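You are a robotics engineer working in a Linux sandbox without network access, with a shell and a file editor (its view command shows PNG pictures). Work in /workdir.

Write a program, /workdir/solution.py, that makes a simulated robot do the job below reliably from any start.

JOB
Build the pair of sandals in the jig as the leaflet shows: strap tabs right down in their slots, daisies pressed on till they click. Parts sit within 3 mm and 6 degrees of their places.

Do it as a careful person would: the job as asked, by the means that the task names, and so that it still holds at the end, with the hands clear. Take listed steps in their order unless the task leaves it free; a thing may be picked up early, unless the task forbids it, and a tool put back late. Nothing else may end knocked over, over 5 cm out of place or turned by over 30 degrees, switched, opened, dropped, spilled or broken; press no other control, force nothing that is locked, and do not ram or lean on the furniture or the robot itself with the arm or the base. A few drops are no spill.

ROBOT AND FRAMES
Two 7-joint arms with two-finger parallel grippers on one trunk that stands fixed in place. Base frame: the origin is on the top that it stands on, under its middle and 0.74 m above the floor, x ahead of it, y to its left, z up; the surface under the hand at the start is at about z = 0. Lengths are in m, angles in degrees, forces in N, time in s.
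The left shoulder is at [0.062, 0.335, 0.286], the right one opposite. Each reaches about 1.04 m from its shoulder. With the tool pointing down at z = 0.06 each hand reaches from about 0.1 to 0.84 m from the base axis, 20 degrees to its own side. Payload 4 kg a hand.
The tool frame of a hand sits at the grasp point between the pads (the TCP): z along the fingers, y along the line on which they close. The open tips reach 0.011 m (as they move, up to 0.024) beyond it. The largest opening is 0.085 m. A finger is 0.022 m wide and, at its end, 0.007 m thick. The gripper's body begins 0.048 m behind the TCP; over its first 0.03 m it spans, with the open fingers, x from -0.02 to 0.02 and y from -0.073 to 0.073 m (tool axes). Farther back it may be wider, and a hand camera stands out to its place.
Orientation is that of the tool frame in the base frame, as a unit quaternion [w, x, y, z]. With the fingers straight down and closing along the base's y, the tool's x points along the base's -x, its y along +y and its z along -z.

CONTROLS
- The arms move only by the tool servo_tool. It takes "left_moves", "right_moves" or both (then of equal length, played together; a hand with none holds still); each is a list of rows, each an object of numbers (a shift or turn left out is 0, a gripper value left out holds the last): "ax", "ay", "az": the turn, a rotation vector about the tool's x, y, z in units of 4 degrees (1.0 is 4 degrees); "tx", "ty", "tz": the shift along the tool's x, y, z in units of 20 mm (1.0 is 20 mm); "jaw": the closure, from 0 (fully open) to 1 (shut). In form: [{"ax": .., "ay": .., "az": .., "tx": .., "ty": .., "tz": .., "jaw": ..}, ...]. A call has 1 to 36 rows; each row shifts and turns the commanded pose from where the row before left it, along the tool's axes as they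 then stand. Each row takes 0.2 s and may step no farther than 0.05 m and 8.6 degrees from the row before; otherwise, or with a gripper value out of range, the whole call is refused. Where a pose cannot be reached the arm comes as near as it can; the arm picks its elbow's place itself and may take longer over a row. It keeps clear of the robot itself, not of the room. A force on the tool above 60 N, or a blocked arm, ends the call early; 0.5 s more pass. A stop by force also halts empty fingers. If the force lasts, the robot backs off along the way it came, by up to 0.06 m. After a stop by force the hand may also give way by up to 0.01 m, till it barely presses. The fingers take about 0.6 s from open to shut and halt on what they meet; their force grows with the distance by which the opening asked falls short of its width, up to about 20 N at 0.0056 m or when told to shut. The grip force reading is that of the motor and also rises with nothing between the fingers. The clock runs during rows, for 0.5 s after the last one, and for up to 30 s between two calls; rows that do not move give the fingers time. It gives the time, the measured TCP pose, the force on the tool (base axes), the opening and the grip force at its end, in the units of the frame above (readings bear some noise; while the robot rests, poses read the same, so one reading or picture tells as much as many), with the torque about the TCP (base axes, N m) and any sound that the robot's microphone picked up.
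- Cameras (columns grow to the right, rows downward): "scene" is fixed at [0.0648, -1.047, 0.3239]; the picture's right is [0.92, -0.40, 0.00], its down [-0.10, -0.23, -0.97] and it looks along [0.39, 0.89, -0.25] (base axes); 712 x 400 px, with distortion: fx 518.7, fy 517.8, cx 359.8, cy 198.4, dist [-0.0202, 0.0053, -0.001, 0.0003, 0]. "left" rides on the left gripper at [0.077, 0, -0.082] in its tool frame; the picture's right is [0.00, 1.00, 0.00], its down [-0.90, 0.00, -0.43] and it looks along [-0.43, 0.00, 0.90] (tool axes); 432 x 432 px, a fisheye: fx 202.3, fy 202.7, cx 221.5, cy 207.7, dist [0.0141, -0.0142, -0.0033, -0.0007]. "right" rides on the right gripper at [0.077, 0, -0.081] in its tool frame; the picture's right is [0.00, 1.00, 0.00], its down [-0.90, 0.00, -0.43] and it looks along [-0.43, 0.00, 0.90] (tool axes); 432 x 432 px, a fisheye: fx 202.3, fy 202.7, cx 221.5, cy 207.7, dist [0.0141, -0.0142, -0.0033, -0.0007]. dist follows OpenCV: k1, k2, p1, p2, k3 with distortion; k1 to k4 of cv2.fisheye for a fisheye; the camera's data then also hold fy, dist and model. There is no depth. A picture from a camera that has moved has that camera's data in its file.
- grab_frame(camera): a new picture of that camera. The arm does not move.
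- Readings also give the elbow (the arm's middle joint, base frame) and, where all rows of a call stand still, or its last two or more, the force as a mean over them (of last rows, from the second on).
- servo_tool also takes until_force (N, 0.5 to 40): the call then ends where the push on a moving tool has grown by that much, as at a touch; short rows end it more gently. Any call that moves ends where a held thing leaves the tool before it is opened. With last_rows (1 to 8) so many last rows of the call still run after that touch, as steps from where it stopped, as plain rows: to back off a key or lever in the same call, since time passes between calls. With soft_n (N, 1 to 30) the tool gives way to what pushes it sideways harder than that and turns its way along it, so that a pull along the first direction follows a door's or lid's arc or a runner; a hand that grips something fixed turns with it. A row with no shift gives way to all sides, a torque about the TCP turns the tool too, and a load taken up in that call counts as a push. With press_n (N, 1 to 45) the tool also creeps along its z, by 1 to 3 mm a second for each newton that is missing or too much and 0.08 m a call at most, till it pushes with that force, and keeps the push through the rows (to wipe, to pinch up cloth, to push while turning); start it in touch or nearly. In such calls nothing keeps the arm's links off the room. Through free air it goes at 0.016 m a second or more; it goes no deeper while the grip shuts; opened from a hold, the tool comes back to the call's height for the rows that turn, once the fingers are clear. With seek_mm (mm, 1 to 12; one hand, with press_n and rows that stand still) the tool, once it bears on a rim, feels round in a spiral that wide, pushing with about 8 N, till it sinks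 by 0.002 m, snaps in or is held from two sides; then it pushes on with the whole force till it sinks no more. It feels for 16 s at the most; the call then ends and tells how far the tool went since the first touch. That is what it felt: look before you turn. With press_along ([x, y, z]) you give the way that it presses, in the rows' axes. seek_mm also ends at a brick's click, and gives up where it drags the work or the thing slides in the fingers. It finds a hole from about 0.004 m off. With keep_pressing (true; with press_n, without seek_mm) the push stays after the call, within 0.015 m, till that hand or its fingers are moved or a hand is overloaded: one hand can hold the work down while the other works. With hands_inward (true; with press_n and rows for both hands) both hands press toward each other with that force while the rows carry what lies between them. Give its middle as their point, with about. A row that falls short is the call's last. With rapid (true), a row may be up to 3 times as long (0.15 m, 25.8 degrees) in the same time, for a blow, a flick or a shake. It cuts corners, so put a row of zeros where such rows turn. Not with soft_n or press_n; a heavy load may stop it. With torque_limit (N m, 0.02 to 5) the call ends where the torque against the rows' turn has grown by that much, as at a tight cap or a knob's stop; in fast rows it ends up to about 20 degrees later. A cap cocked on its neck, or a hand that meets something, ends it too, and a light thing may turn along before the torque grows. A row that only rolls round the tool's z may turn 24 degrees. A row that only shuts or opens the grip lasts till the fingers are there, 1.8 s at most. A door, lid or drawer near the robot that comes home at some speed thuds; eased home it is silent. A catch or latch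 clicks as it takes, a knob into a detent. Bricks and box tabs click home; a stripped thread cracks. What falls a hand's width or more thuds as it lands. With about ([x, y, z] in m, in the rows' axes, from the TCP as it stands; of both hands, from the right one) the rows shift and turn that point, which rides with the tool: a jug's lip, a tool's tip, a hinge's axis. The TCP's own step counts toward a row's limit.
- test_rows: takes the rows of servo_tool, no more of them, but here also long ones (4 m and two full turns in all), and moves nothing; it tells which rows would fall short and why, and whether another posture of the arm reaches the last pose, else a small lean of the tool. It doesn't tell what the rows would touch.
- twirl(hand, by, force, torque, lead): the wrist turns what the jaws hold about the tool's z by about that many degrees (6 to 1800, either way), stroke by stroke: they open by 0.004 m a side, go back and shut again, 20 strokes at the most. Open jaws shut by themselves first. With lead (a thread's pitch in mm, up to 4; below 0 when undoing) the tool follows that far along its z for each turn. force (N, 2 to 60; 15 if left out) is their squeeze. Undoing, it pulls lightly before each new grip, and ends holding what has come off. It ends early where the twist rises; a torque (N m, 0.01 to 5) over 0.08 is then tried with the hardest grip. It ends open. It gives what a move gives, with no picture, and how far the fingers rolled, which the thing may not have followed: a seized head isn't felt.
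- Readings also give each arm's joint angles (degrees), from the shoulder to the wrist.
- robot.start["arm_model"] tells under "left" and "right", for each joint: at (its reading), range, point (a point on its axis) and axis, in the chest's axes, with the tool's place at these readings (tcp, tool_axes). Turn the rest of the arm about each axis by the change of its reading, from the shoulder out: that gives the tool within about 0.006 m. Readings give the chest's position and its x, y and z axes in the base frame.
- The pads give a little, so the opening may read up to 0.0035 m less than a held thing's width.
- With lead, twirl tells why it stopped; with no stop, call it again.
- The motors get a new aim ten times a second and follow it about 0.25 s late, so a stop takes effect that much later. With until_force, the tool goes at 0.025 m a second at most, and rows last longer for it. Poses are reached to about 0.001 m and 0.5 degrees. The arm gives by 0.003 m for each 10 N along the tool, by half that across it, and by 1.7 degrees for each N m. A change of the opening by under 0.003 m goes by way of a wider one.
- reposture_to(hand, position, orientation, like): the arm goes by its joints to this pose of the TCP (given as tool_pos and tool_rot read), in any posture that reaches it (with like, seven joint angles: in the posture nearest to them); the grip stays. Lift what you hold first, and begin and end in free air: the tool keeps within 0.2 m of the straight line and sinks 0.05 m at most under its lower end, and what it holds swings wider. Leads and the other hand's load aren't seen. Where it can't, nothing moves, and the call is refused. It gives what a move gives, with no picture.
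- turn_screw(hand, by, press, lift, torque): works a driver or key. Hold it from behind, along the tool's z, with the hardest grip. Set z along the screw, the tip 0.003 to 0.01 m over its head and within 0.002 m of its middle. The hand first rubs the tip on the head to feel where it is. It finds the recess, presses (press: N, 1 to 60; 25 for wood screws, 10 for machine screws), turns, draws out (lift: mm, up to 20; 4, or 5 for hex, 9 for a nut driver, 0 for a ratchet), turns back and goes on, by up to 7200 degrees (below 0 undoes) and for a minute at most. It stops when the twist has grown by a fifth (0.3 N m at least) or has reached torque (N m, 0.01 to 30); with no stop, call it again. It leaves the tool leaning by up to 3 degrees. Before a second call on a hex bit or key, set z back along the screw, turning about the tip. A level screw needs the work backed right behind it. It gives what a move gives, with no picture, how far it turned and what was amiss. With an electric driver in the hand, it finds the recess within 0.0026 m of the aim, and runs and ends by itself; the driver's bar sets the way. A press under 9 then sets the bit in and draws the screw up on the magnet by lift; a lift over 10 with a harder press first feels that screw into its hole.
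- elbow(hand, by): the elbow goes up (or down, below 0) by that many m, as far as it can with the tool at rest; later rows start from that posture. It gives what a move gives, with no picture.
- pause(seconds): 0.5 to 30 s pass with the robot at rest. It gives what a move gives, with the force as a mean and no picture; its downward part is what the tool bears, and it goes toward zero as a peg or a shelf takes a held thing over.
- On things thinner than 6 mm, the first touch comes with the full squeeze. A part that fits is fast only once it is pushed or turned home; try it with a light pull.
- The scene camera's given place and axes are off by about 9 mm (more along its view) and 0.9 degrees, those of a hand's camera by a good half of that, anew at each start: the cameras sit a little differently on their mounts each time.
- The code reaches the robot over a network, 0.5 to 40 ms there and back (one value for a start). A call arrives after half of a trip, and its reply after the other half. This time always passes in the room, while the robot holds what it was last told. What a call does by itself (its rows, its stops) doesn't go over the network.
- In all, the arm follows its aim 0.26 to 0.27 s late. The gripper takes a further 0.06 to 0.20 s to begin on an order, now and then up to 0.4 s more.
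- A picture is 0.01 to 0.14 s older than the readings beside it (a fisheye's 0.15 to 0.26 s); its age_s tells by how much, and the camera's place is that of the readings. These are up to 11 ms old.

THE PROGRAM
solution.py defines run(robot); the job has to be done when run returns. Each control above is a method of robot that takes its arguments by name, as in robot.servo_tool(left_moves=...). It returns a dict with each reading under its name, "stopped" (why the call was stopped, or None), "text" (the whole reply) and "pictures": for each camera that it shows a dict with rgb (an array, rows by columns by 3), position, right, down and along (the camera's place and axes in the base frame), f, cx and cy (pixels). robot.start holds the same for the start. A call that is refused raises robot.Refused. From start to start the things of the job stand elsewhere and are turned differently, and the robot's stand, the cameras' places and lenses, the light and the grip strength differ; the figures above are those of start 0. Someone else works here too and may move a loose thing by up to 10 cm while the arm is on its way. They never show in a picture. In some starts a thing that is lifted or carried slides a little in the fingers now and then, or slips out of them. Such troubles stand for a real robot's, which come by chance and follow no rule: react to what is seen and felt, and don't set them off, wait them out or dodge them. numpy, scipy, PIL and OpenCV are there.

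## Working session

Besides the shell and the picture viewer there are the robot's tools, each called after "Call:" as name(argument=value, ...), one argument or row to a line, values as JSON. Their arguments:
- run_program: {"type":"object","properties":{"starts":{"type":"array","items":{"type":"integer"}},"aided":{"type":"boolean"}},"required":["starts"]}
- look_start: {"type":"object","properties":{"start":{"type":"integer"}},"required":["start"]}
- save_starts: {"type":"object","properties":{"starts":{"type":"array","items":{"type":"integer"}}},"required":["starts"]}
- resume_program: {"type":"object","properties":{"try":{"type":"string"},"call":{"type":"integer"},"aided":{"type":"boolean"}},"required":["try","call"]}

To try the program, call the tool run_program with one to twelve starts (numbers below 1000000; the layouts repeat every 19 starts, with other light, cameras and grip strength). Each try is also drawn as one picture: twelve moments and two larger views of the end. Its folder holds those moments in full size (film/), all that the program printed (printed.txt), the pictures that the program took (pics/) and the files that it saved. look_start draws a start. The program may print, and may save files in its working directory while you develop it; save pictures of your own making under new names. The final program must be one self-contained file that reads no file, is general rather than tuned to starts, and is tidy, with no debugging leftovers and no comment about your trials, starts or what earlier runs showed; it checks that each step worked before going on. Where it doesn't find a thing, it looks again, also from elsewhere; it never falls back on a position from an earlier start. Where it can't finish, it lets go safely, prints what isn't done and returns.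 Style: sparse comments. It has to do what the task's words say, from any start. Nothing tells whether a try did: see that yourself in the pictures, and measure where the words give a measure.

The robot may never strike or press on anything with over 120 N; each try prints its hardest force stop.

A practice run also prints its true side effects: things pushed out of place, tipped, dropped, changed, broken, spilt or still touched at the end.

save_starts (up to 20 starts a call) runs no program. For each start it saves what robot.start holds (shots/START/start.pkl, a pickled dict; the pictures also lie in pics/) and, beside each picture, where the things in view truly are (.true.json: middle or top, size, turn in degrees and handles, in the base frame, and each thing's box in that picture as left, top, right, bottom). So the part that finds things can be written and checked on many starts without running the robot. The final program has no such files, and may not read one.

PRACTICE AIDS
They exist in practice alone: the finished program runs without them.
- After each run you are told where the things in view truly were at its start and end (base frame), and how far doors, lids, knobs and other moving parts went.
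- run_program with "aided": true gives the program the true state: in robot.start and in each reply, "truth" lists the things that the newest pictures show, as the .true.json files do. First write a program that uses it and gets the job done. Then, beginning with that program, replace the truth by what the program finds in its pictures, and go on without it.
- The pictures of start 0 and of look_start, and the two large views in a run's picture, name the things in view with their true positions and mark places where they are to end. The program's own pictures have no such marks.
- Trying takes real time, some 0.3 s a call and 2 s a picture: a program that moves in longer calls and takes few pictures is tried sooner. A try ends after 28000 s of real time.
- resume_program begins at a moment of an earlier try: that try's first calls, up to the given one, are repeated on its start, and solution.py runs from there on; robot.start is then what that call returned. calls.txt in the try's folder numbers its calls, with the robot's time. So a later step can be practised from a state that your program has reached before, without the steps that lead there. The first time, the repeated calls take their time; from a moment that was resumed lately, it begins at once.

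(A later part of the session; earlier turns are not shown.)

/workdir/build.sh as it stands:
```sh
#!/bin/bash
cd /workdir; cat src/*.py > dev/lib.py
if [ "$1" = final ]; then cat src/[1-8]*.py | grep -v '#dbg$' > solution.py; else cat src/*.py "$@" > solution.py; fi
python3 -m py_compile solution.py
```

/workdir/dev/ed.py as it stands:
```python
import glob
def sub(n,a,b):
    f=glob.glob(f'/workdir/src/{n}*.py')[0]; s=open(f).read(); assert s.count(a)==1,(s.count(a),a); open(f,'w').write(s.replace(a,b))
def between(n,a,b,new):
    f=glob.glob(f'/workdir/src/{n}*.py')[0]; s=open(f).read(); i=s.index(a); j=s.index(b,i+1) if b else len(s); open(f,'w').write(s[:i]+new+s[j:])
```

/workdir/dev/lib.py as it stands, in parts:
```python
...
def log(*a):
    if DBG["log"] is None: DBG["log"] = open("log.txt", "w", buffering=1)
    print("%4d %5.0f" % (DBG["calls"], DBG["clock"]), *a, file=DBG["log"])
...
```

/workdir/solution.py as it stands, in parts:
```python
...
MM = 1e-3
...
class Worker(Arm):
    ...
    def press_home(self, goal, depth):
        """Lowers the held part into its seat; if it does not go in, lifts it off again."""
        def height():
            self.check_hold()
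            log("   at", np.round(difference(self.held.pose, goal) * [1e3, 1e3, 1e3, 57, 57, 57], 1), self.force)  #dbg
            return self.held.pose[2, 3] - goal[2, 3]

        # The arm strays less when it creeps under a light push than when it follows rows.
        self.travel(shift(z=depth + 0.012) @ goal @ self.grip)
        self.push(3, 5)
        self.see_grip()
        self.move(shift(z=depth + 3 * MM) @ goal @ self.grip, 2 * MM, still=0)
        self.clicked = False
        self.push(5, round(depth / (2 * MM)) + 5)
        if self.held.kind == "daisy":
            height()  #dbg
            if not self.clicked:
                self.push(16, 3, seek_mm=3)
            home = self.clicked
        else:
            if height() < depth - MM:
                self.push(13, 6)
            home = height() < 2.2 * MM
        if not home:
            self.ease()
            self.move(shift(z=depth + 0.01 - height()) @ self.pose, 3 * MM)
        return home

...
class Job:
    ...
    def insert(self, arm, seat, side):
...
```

```bash
cd /workdir && cat > dev/zs.py <<'E'
import glob,re,sys,collections,numpy as np
allk=collections.defaultdict(list); fails=collections.defaultdict(list); rises=collections.defaultdict(list)
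for f in sorted(glob.glob('/workdir/runs/0[2-9]*/log.txt')):
    if f.split('/')[-2][:3]<'022': continue
    arm=kind=None; last=None; out={'left':[],'right':[]}; press=None
    for l in open(f):
        w=l.split()
        if len(w)<3: continue
        if w[2]=='=====': kind=w[3]
        if w[2]=='.':
            if 'press_n' in l: press=(w[3],float(re.search(r"press_n': (\d+)",l)[1]))
            else: press=None
        if w[2]=='at' and press: last=(press,float(re.search(r'\[(.*?)\]',l)[1].split()[2]))
        if w[2]=='RETRY' and last: fails[kind].append('%.1f@%d'%(last[1],last[0][1])); last=None
        if w[2]=='SETBACK': last=None
        if w[2]=='seated':
            rises[kind].append(float(w[4]))
            if last:
                dz=float(re.search(r' d \[(.*?)\]',l)[1].split()[2])
                out[last[0][0]].append((kind[0],last[1],dz)); allk[kind].append(last[1]); last=None
    for a,v in out.items():
        if v and max(abs(x[1]) for x in v)>1.5: print(f.split('/')[-2],a,' '.join('%s%.1f/%.1f'%x for x in v))
for k,v in allk.items(): print(k,len(v),'mean %.2f sd %.2f min %.1f max %.1f'%(np.mean(v),np.std(v),min(v),max(v)),'rise max',sorted(rises[k])[-4:],fails[k])
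E
python3 dev/zs.py
```

```text
022_start85 left s-0.4/-0.7 c0.1/0.1 f0.1/0.1 t0.7/0.2 i0.5/-0.4 i-0.2/-0.5 d2.6/0.3
022_start86 right s-0.5/-0.2 c-1.4/0.1 c-1.8/0.1 f-0.4/-0.3 t0.5/0.3 i-0.3/-0.2 d3.8/0.6
022_start91 left s-0.3/-0.6 c0.5/0.2 f-0.1/0.1 t0.4/0.2 i-0.5/0.4 d3.6/0.4
022_start91 right s-0.5/-0.6 c-0.1/-0.5 f0.0/-0.1 t0.3/0.0 i-0.1/-0.0 d2.8/0.2
023_start101 right s1.5/-0.1 c-0.3/0.1 f-0.3/0.9 f-0.2/-0.3 t0.0/0.9 i0.1/-0.4 d4.1/0.2
023_start109 right s-0.2/-0.5 c-0.1/0.4 f0.2/0.1 t0.1/0.8 i-0.1/-0.4 d5.2/0.6
023_start112 left s-0.6/-0.2 c0.2/0.5 f0.8/0.3 t0.4/0.6 i0.8/0.5 d-5.5/-0.0
023_start112 right s-0.8/-0.2 c0.4/0.5 f-0.4/-0.1 t0.3/0.4 i-0.3/0.0 d2.8/0.2
025_start117 left c-0.4/-0.1 d2.4/0.5
026_start138 right s-0.3/-0.9 c0.0/-0.5 f0.2/-0.2 t0.6/1.3 i0.2/-0.3 d1.8/0.5 d0.2/0.6
026_start142 left s-0.6/-0.7 c-0.4/-0.4 c-0.5/-0.5 t0.3/0.1 i-0.3/-0.2 i-0.1/-0.7 d2.9/1.2
026_start146 left s-0.1/-1.1 f-0.1/-0.0 t0.5/0.4 i0.2/-0.3 d3.8/0.8
028_start150 right s-0.6/-0.8 s-0.6/-0.4 c-0.1/0.1 c-0.2/0.1 f-0.1/0.3 f-0.8/0.1 t0.4/0.3 t0.6/0.6 i-0.3/-0.1 i-0.0/-0.8 d0.2/0.4 d2.7/0.4
028_start158 right s-0.4/-0.3 c0.2/0.1 f-0.0/-0.3 t0.3/0.4 i0.3/0.1 d3.4/1.0
028_start164 left s-0.7/-0.7 c-0.1/-0.1 f0.1/-0.5 i-0.5/-0.4 d1.9/0.2 d0.3/0.4
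029_start154 right s-0.2/-0.7 s-0.5/-0.8 t0.4/0.4 t0.2/1.0 d3.7/0.4 d0.3/0.4
029_start155 right s0.3/-0.5 s-0.5/-0.2 c0.1/0.0 f-0.2/0.1 i0.1/-0.3 d-0.1/0.0 d4.3/0.5
029_start156 left s-0.3/-0.6 c-2.1/0.2 c-0.4/-0.3 t0.3/0.1 i0.0/0.1 d-0.4/0.2
029_start156 right s-0.6/-0.2 f-1.2/0.5 f-2.7/0.0 t0.5/0.6 i-0.8/0.1 d-0.2/0.2
029_start159 left f-0.5/0.0 t0.1/0.3 d3.4/-0.1
029_start160 right s-0.1/-0.4 c0.3/0.4 c0.2/0.4 f0.1/0.2 t-1.2/0.7 i-0.3/0.6 d3.2/0.2 d1.2/0.6
029_start163 right s-0.3/-0.1 c-2.0/0.5 c-0.6/0.3 f-0.1/0.3 t0.1/0.7 t0.7/0.9 i-0.5/0.3 i0.1/-0.2 d-0.6/0.5 d-0.1/0.3
030_start157 left s0.1/-0.3 c0.2/0.2 f0.5/0.2 t0.6/0.2 i-0.1/0.2 d3.8/0.2
030_start165 left s-0.3/-0.5 c0.4/-0.0 f0.1/-0.1 t0.8/0.4 i1.0/0.1 d1.6/1.2
030_start165 right s-0.8/-0.6 c0.2/-0.6 f-0.1/-0.1 t2.2/0.3 i0.3/0.7 d3.8/0.2
030_start167 right s1.7/-0.8 c0.5/0.1 f0.0/0.1
030_start168 left s-0.7/-0.0 c-0.2/-0.1 f0.3/0.1 t0.7/0.5 i-0.1/0.2 d4.7/-0.2
030_start169 right s-0.5/-1.3 c-1.0/-0.0 f0.1/0.5 t0.4/0.6 i0.4/-0.1 d2.3/0.2
030_start170 right s-0.8/-0.3 c-0.2/-0.3 f-0.2/-0.1 t0.2/0.2 i0.3/-0.5 d4.2/0.0Traceback (most recent call last):
  File "/workdir/dev/zs.py", line 20, in <module>
    out[last[0][0]].append((kind[0],last[1],dz)); allk[kind].append(last[1]); last=None
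                            ~~~~^^^
TypeError: 'NoneType' object is not subscriptable
```

```bash
cd /workdir && sed -i "s/arm=kind=None/arm=None; kind='?'/" dev/zs.py && python3 dev/zs.py | tail -7
```

```text
sole 96 mean -0.38 sd 0.39 min -1.0 max 1.7 rise max [1.2, 1.2, 1.3, 1.5] []
cork 95 mean -0.04 sd 0.50 min -2.1 max 0.9 rise max [0.7, 0.7, 0.8, 0.9] []
footbed 92 mean -0.01 sd 0.45 min -2.7 max 1.4 rise max [0.9, 1.0, 1.0, 1.8] ['8.4@5', '8.6@5', '8.9@5', '8.7@5', '7.2@5', '4.0@5', '3.4@5', '5.1@5', '3.3@5']
toe 91 mean 0.48 sd 0.45 min -1.2 max 2.2 rise max [1.5, 4.0, 4.3, 4.7] ['3.2@13', '3.4@13', '3.2@13', '3.0@13', '3.5@13', '3.6@13', '3.7@13', '3.7@13', '2.2@13', '2.2@13', '14.5@5']
instep 84 mean 0.01 sd 0.49 min -1.4 max 1.0 rise max [1.3, 2.7, 3.0, 3.2] ['19.3@5', '4.7@13', '18.1@5', '5.1@13', '5.0@13', '13.5@5']
daisy 78 mean 1.02 sd 1.82 min -5.5 max 5.2 rise max [1.2, 1.2, 1.2, 1.3] ['2.1@5']
? 1 mean 0.60 sd 0.00 min 0.6 max 0.6 rise max [0.6] []
```

```bash
cd /workdir && python3 - <<'E'
import sys; sys.path.insert(0,'dev')
from ed import *
sub('60','home = height() < 2.2 * MM','home = height() < min(0.55 * depth, 3.2 * MM)')
E
./build.sh final; python3 dev/lint.py; awk 'length>104 {print FNR": "$0}' solution.py; grep -n -E "dbg|log\(\"|pickle|open\(" solution.py; md5sum solution.py
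```

```text
long install 35
undefined refusal 1133
undefined setback 2102
undefined setback 2104
undefined trouble 2144
1ee1e3c2ada7e14215910a553a943337  solution.py
```

Call:
run_program(
  starts=[171,172,173,174,175,176,177],
)

```text
start 171: the program ran to its end; ended at 835 s after 580 calls; force stops 0; side effects: none; picture: runs/032_start171/film.png
truly, at the start (base frame, m): sandal jig middle [0.286, -0.11, 0.019], turned -90.0 degrees; left rubber sole middle [0.28, 0.228, 0.023], turned 98.0 degrees; left cork platform middle [0.294, 0.074, 0.017], turned -90.0 degrees; left footbed middle [0.28, 0.338, 0.014], turned -91.0 degrees; toe strap middle [0.521, 0.297, 0.026], turned 75.0 degrees; instep strap middle [0.541, 0.153, 0.031], turned 75.0 degrees; right rubber sole middle [0.294, -0.294, 0.023], turned -90.0 degrees; right cork platform middle [0.303, -0.553, 0.017], turned -99.0 degrees; right footbed middle [0.223, -0.402, 0.014], turned -89.0 degrees; toe strap middle [0.455, -0.378, 0.035], turned 142.0 degrees; instep strap middle [0.525, -0.489, 0.01], turned 110.0 degrees; daisy middle [0.456, 0.169, 0.014], turned 64.0 degrees; daisy middle [0.447, -0.056, 0.014], turned -49.0 degrees; sandal board middle [0.324, -0.11, 0.013], turned -90.0 degrees; sandal leaflet middle [0.594, -0.11, 0.133], turned -90.0 degrees
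truly, at the end (base frame, m): sandal jig middle [0.286, -0.11, 0.019], turned -90.0 degrees; left rubber sole middle [0.289, -0.055, 0.035], turned -90.0 degrees; left cork platform middle [0.289, -0.056, 0.037], turned -90.0 degrees; left footbed middle [0.289, -0.056, 0.05], turned -90.0 degrees; toe strap middle [0.329, -0.056, 0.066], turned 90.0 degrees; instep strap middle [0.277, -0.051, 0.071], turned 90.0 degrees; right rubber sole middle [0.29, -0.166, 0.035], turned -90.0 degrees; right cork platform middle [0.29, -0.166, 0.037], turned -90.0 degrees; right footbed middle [0.29, -0.166, 0.05], turned -90.0 degrees; toe strap middle [0.331, -0.166, 0.066], turned 90.0 degrees; instep strap middle [0.278, -0.17, 0.071], turned 89.0 degrees; daisy middle [0.329, -0.056, 0.092], turned 90.0 degrees; daisy middle [0.331, -0.166, 0.092], turned 180.0 degrees
Both sandals are built.

start 172: the program ran to its end; ended at 818 s after 571 calls; force stops 0; side effects: none; picture: runs/032_start172/film.png
truly, at the start (base frame, m): sandal jig middle [0.336, -0.01, 0.019], turned -90.0 degrees; left rubber sole middle [0.344, 0.279, 0.023], turned -90.0 degrees; left cork platform middle [0.344, 0.174, 0.017], turned -90.0 degrees; left footbed middle [0.336, 0.436, 0.014], turned 71.0 degrees; toe strap middle [0.601, 0.358, 0.026], turned 94.0 degrees; instep strap middle [0.655, 0.222, 0.031], turned 168.0 degrees; right rubber sole middle [0.344, -0.194, 0.023], turned -90.0 degrees; right cork platform middle [0.311, -0.463, 0.017], turned -135.0 degrees; right footbed middle [0.344, -0.299, 0.014], turned -90.0 degrees; toe strap middle [0.509, -0.23, 0.037], turned -90.0 degrees; instep strap middle [0.594, -0.386, 0.031], turned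 -47.0 degrees; daisy middle [0.515, 0.027, 0.014], turned -111.0 degrees; daisy middle [0.619, -0.279, 0.005], turned -74.0 degrees; sandal leaflet middle [0.644, -0.01, 0.133], turned -90.0 degrees; sandal board middle [0.374, -0.01, 0.013], turned -90.0 degrees
truly, at the end (base frame, m): sandal jig middle [0.336, -0.01, 0.019], turned -90.0 degrees; left rubber sole middle [0.339, 0.045, 0.035], turned -89.0 degrees; left cork platform middle [0.339, 0.046, 0.037], turned -89.0 degrees; left footbed middle [0.339, 0.046, 0.05], turned -89.0 degrees; toe strap middle [0.379, 0.047, 0.066], turned 91.0 degrees; instep strap middle [0.327, 0.051, 0.071], turned -89.0 degrees; right rubber sole middle [0.34, -0.066, 0.035], turned -90.0 degrees; right cork platform middle [0.34, -0.066, 0.037], turned -90.0 degrees; right footbed middle [0.34, -0.066, 0.05], turned -90.0 degrees; toe strap middle [0.38, -0.066, 0.066], turned -90.0 degrees; instep strap middle [0.329, -0.071, 0.071], turned -90.0 degrees; daisy middle [0.379, 0.047, 0.092], turned 1.0 degrees; daisy middle [0.38, -0.066, 0.092], turned 1.0 degrees
Both sandals are built.

start 173: the program ran to its end; ended at 53 s after 28 calls; force stops 0; side effects: none; picture: runs/032_start173/film.png
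truly, at the start (base frame, m): sandal jig middle [0.286, -0.11, 0.019], turned -90.0 degrees; left rubber sole middle [0.294, 0.179, 0.023], turned -90.0 degrees; left cork platform middle [0.294, 0.074, 0.017], turned -90.0 degrees; left footbed middle [0.27, 0.333, 0.014], turned 109.0 degrees; toe strap middle [0.511, 0.262, 0.026], turned 78.0 degrees; instep strap middle [0.459, 0.11, 0.042], turned -90.0 degrees; right rubber sole middle [0.294, -0.294, 0.023], turned -90.0 degrees; right cork platform middle [0.388, -0.57, 0.016], turned -73.0 degrees; right footbed middle [0.224, -0.398, 0.014], turned 89.0 degrees; toe strap middle [0.511, -0.369, 0.03], turned -136.0 degrees; instep strap middle [0.366, -0.432, 0.04], turned 162.0 degrees; daisy middle [0.461, -0.043, 0.014], turned 140.0 degrees; daisy middle [0.426, -0.324, 0.014], turned 89.0 degrees; sandal leaflet middle [0.594, -0.11, 0.133], turned -90.0 degrees; sandal board middle [0.324, -0.11, 0.013], turned -90.0 degrees
truly, at the end (base frame, m): sandal jig middle [0.286, -0.11, 0.019], turned -90.0 degrees; left rubber sole middle [0.294, 0.179, 0.023], turned -90.0 degrees; left cork platform middle [0.294, 0.074, 0.017], turned -90.0 degrees; left footbed middle [0.27, 0.333, 0.014], turned 109.0 degrees; toe strap middle [0.511, 0.262, 0.026], turned 78.0 degrees; instep strap middle [0.459, 0.11, 0.042], turned -90.0 degrees; right rubber sole middle [0.294, -0.294, 0.023], turned -90.0 degrees; right cork platform middle [0.388, -0.57, 0.016], turned -73.0 degrees; right footbed middle [0.224, -0.398, 0.014], turned 89.0 degrees; toe strap middle [0.511, -0.369, 0.03], turned -136.0 degrees; instep strap middle [0.366, -0.432, 0.04], turned 162.0 degrees; daisy middle [0.461, -0.043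, 0.014], turned 140.0 degrees; daisy middle [0.426, -0.324, 0.014], turned 89.0 degrees
Stopped: the jig is not to be found. Not done: left sole, right sole, left cork, right cork, left footbed, right footbed, left toe strap, right toe strap, left instep strap, right instep strap, left daisy, right daisy.

start 174: the program ran to its end; ended at 736 s after 532 calls; force stops 0; side effects: none; picture: runs/032_start174/film.png
truly, at the start (base frame, m): sandal jig middle [0.336, -0.06, 0.019], turned -90.0 degrees; left rubber sole middle [0.344, 0.229, 0.023], turned -90.0 degrees; left cork platform middle [0.344, 0.124, 0.017], turned -90.0 degrees; left footbed middle [0.352, 0.414, 0.012], turned -28.0 degrees; toe strap middle [0.508, 0.395, 0.03], turned 86.0 degrees; instep strap middle [0.488, 0.202, 0.04], turned -130.0 degrees; right rubber sole middle [0.344, -0.244, 0.023], turned -90.0 degrees; right cork platform middle [0.394, -0.519, 0.016], turned -26.0 degrees; right footbed middle [0.248, -0.408, 0.014], turned -3.0 degrees; toe strap middle [0.496, -0.198, 0.035], turned 132.0 degrees; instep strap middle [0.572, -0.428, 0.01], turned -91.0 degrees; daisy middle [0.579, 0.248, 0.005], turned -158.0 degrees; daisy middle [0.683, -0.388, 0.005], turned -159.0 degrees; sandal board middle [0.374, -0.06, 0.013], turned -90.0 degrees; sandal leaflet middle [0.647, -0.033, 0.133], turned -90.0 degrees
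truly, at the end (base frame, m): sandal jig middle [0.336, -0.06, 0.019], turned -90.0 degrees; left rubber sole middle [0.339, -0.005, 0.035], turned -90.0 degrees; left cork platform middle [0.339, -0.004, 0.037], turned -90.0 degrees; left footbed middle [0.339, -0.004, 0.05], turned -90.0 degrees; toe strap middle [0.379, -0.003, 0.066], turned 90.0 degrees; instep strap middle [0.327, 0.001, 0.071], turned -90.0 degrees; right rubber sole middle [0.34, -0.116, 0.035], turned -90.0 degrees; right cork platform middle [0.34, -0.116, 0.037], turned -90.0 degrees; right footbed middle [0.34, -0.116, 0.05], turned -90.0 degrees; toe strap middle [0.38, -0.116, 0.066], turned 90.0 degrees; instep strap middle [0.328, -0.12, 0.071], turned 90.0 degrees; daisy middle [0.379, -0.003, 0.092], turned 89.0 degrees; daisy middle [0.38, -0.116, 0.092], turned 0.0 degrees
Both sandals are built.

start 175: the program ran to its end; ended at 744 s after 538 calls; force stops 0; side effects: none; picture: runs/032_start175/film.png
truly, at the start (base frame, m): sandal jig middle [0.336, -0.01, 0.019], turned -90.0 degrees; left rubber sole middle [0.344, 0.279, 0.023], turned -90.0 degrees; left cork platform middle [0.344, 0.174, 0.017], turned -90.0 degrees; left footbed middle [0.369, 0.474, 0.011], turned -32.0 degrees; toe strap middle [0.66, 0.343, 0.014], turned -71.0 degrees; instep strap middle [0.474, 0.197, 0.04], turned -82.0 degrees; right rubber sole middle [0.344, -0.194, 0.023], turned -90.0 degrees; right cork platform middle [0.258, -0.439, 0.017], turned -117.0 degrees; right footbed middle [0.344, -0.299, 0.014], turned -90.0 degrees; toe strap middle [0.509, -0.23, 0.037], turned -90.0 degrees; instep strap middle [0.567, -0.409, 0.031], turned -164.0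 degrees; daisy middle [0.608, 0.248, 0.005], turned 0.0 degrees; daisy middle [0.407, -0.387, 0.014], turned -68.0 degrees; sandal board middle [0.374, -0.01, 0.013], turned -90.0 degrees; sandal leaflet middle [0.644, -0.01, 0.133], turned -90.0 degrees
truly, at the end (base frame, m): sandal jig middle [0.336, -0.01, 0.019], turned -90.0 degrees; left rubber sole middle [0.339, 0.046, 0.035], turned -89.0 degrees; left cork platform middle [0.339, 0.046, 0.037], turned -89.0 degrees; left footbed middle [0.339, 0.046, 0.05], turned -89.0 degrees; toe strap middle [0.379, 0.048, 0.066], turned -89.0 degrees; instep strap middle [0.327, 0.051, 0.071], turned -89.0 degrees; right rubber sole middle [0.34, -0.065, 0.035], turned -90.0 degrees; right cork platform middle [0.34, -0.065, 0.037], turned -89.0 degrees; right footbed middle [0.34, -0.065, 0.05], turned -89.0 degrees; toe strap middle [0.38, -0.064, 0.066], turned -90.0 degrees; instep strap middle [0.328, -0.07, 0.071], turned -89.0 degrees; daisy middle [0.379, 0.048, 0.092], turned -92.0 degrees; daisy middle [0.38, -0.064, 0.092], turned -45.0 degrees
Both sandals are built.

start 176: the program ran to its end; ended at 728 s after 507 calls; force stops 0; side effects: none; picture: runs/032_start176/film.png
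truly, at the start (base frame, m): sandal jig middle [0.336, -0.16, 0.019], turned -90.0 degrees; left rubber sole middle [0.243, 0.135, 0.023], turned 97.0 degrees; left cork platform middle [0.344, 0.024, 0.017], turned -90.0 degrees; left footbed middle [0.448, 0.297, 0.012], turned 105.0 degrees; toe strap middle [0.55, 0.148, 0.03], turned 48.0 degrees; instep strap middle [0.455, 0.101, 0.04], turned -30.0 degrees; right rubber sole middle [0.344, -0.344, 0.023], turned -90.0 degrees; right cork platform middle [0.28, -0.626, 0.015], turned 107.0 degrees; right footbed middle [0.344, -0.449, 0.014], turned -90.0 degrees; toe strap middle [0.501, -0.427, 0.035], turned -14.0 degrees; instep strap middle [0.42, -0.537, 0.04], turned -116.0 degrees; daisy middle [0.425, 0.179, 0.014], turned 138.0 degrees; daisy middle [0.51, -0.189, 0.014], turned -151.0 degrees; sandal leaflet middle [0.644, -0.16, 0.133], turned -90.0 degrees; sandal board middle [0.374, -0.16, 0.013], turned -90.0 degrees
truly, at the end (base frame, m): sandal jig middle [0.336, -0.16, 0.019], turned -90.0 degrees; left rubber sole middle [0.34, -0.105, 0.035], turned -90.0 degrees; left cork platform middle [0.339, -0.105, 0.037], turned -90.0 degrees; left footbed middle [0.339, -0.105, 0.05], turned -90.0 degrees; toe strap middle [0.379, -0.104, 0.066], turned 90.0 degrees; instep strap middle [0.328, -0.101, 0.071], turned 91.0 degrees; right rubber sole middle [0.34, -0.215, 0.035], turned -90.0 degrees; right cork platform middle [0.34, -0.215, 0.037], turned -90.0 degrees; right footbed middle [0.339, -0.215, 0.05], turned -90.0 degrees; toe strap middle [0.379, -0.216, 0.066], turned -90.0 degrees; instep strap middle [0.328, -0.219, 0.071], turned -90.0 degrees; daisy middle [0.379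, -0.104, 0.092], turned 90.0 degrees; daisy middle [0.379, -0.216, 0.092], turned 89.0 degrees; sandal board middle [0.374, -0.16, 0.013], turned -90.0 degrees; sandal leaflet middle [0.644, -0.16, 0.133], turned -90.0 degrees
Both sandals are built.

start 177: the program ran to its end; ended at 707 s after 509 calls; force stops 0; side effects: none; picture: runs/032_start177/film.png
truly, at the start (base frame, m): sandal jig middle [0.336, -0.21, 0.019], turned -90.0 degrees; left rubber sole middle [0.344, 0.079, 0.023], turned -90.0 degrees; left cork platform middle [0.31, -0.028, 0.017], turned 93.0 degrees; left footbed middle [0.344, 0.231, 0.014], turned -76.0 degrees; toe strap middle [0.509, 0.13, 0.037], turned -90.0 degrees; instep strap middle [0.509, 0.01, 0.042], turned -90.0 degrees; right rubber sole middle [0.344, -0.394, 0.023], turned -90.0 degrees; right cork platform middle [0.251, -0.697, 0.013], turned -119.0 degrees; right footbed middle [0.286, -0.517, 0.014], turned -110.0 degrees; toe strap middle [0.572, -0.47, 0.026], turned 45.0 degrees; instep strap middle [0.472, -0.59, 0.04], turned 71.0 degrees; daisy middle [0.697, 0.079, 0.005], turned 150.0 degrees; daisy middle [0.509, -0.25, 0.014], turned -11.0 degrees; sandal leaflet middle [0.649, -0.208, 0.133], turned -91.0 degrees; sandal board middle [0.374, -0.21, 0.013], turned -90.0 degrees
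truly, at the end (base frame, m): sandal jig middle [0.336, -0.21, 0.019], turned -90.0 degrees; left rubber sole middle [0.34, -0.156, 0.035], turned -90.0 degrees; left cork platform middle [0.34, -0.156, 0.037], turned -90.0 degrees; left footbed middle [0.34, -0.156, 0.05], turned -90.0 degrees; toe strap middle [0.38, -0.155, 0.066], turned -90.0 degrees; instep strap middle [0.328, -0.152, 0.071], turned -90.0 degrees; right rubber sole middle [0.339, -0.266, 0.035], turned -90.0 degrees; right cork platform middle [0.339, -0.266, 0.037], turned -90.0 degrees; right footbed middle [0.339, -0.266, 0.05], turned -90.0 degrees; toe strap middle [0.378, -0.266, 0.066], turned 90.0 degrees; instep strap middle [0.327, -0.271, 0.071], turned 90.0 degrees; daisy middle [0.38, -0.155, 0.092], turned 135.0 degrees; daisy middle [0.378, -0.266, 0.092], turned -45.0 degrees; sandal board middle [0.374, -0.21, 0.013], turned -90.0 degrees; sandal leaflet middle [0.649, -0.208, 0.133], turned -91.0 degrees
Both sandals are built.
```

```bash
cd /workdir && ls runs/032_start173/ runs/032_start173/pics | head -80 && cat runs/032_start173/printed.txt && cat runs/032_start173/calls.txt
```

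```text
runs/032_start173/:
calls.txt
film
film.png
pics
printed.txt
solution.py

runs/032_start173/pics:
000_left.json
000_left.png
000_right.json
000_right.png
000_scene.json
000_scene.png
005_left.json
005_left.png
010_right.json
010_right.png
015_left.json
015_left.png
020_right.json
020_right.png
025_left.json
025_left.png
030_right.json
030_right.png
Stopped: the jig is not to be found. Not done: left sole, right sole, left cork, right cork, left footbed, right footbed, left toe strap, right toe strap, left instep strap, right instep strap, left daisy, right daisy.
1 1.2 s servo_tool
2 8.6 s reposture_to
3 9.6 s servo_tool
4 9.6 s grab_frame
5 11.1 s servo_tool
6 18.6 s reposture_to
7 19.6 s servo_tool
8 19.6 s grab_frame
9 24.5 s servo_tool
10 26.5 s reposture_to
11 27.4 s servo_tool
12 27.4 s grab_frame
13 28.8 s servo_tool
14 31.0 s reposture_to
15 31.9 s servo_tool
16 31.9 s grab_frame
17 37.0 s servo_tool
18 39.9 s reposture_to
19 40.8 s servo_tool
20 40.8 s grab_frame
21 42.2 s servo_tool
22 45.1 s reposture_to
23 46.0 s servo_tool
24 46.0 s grab_frame
25 49.7 s test_rows
26 51.4 s servo_tool
27 51.4 s test_rows
28 53.2 s servo_tool
```

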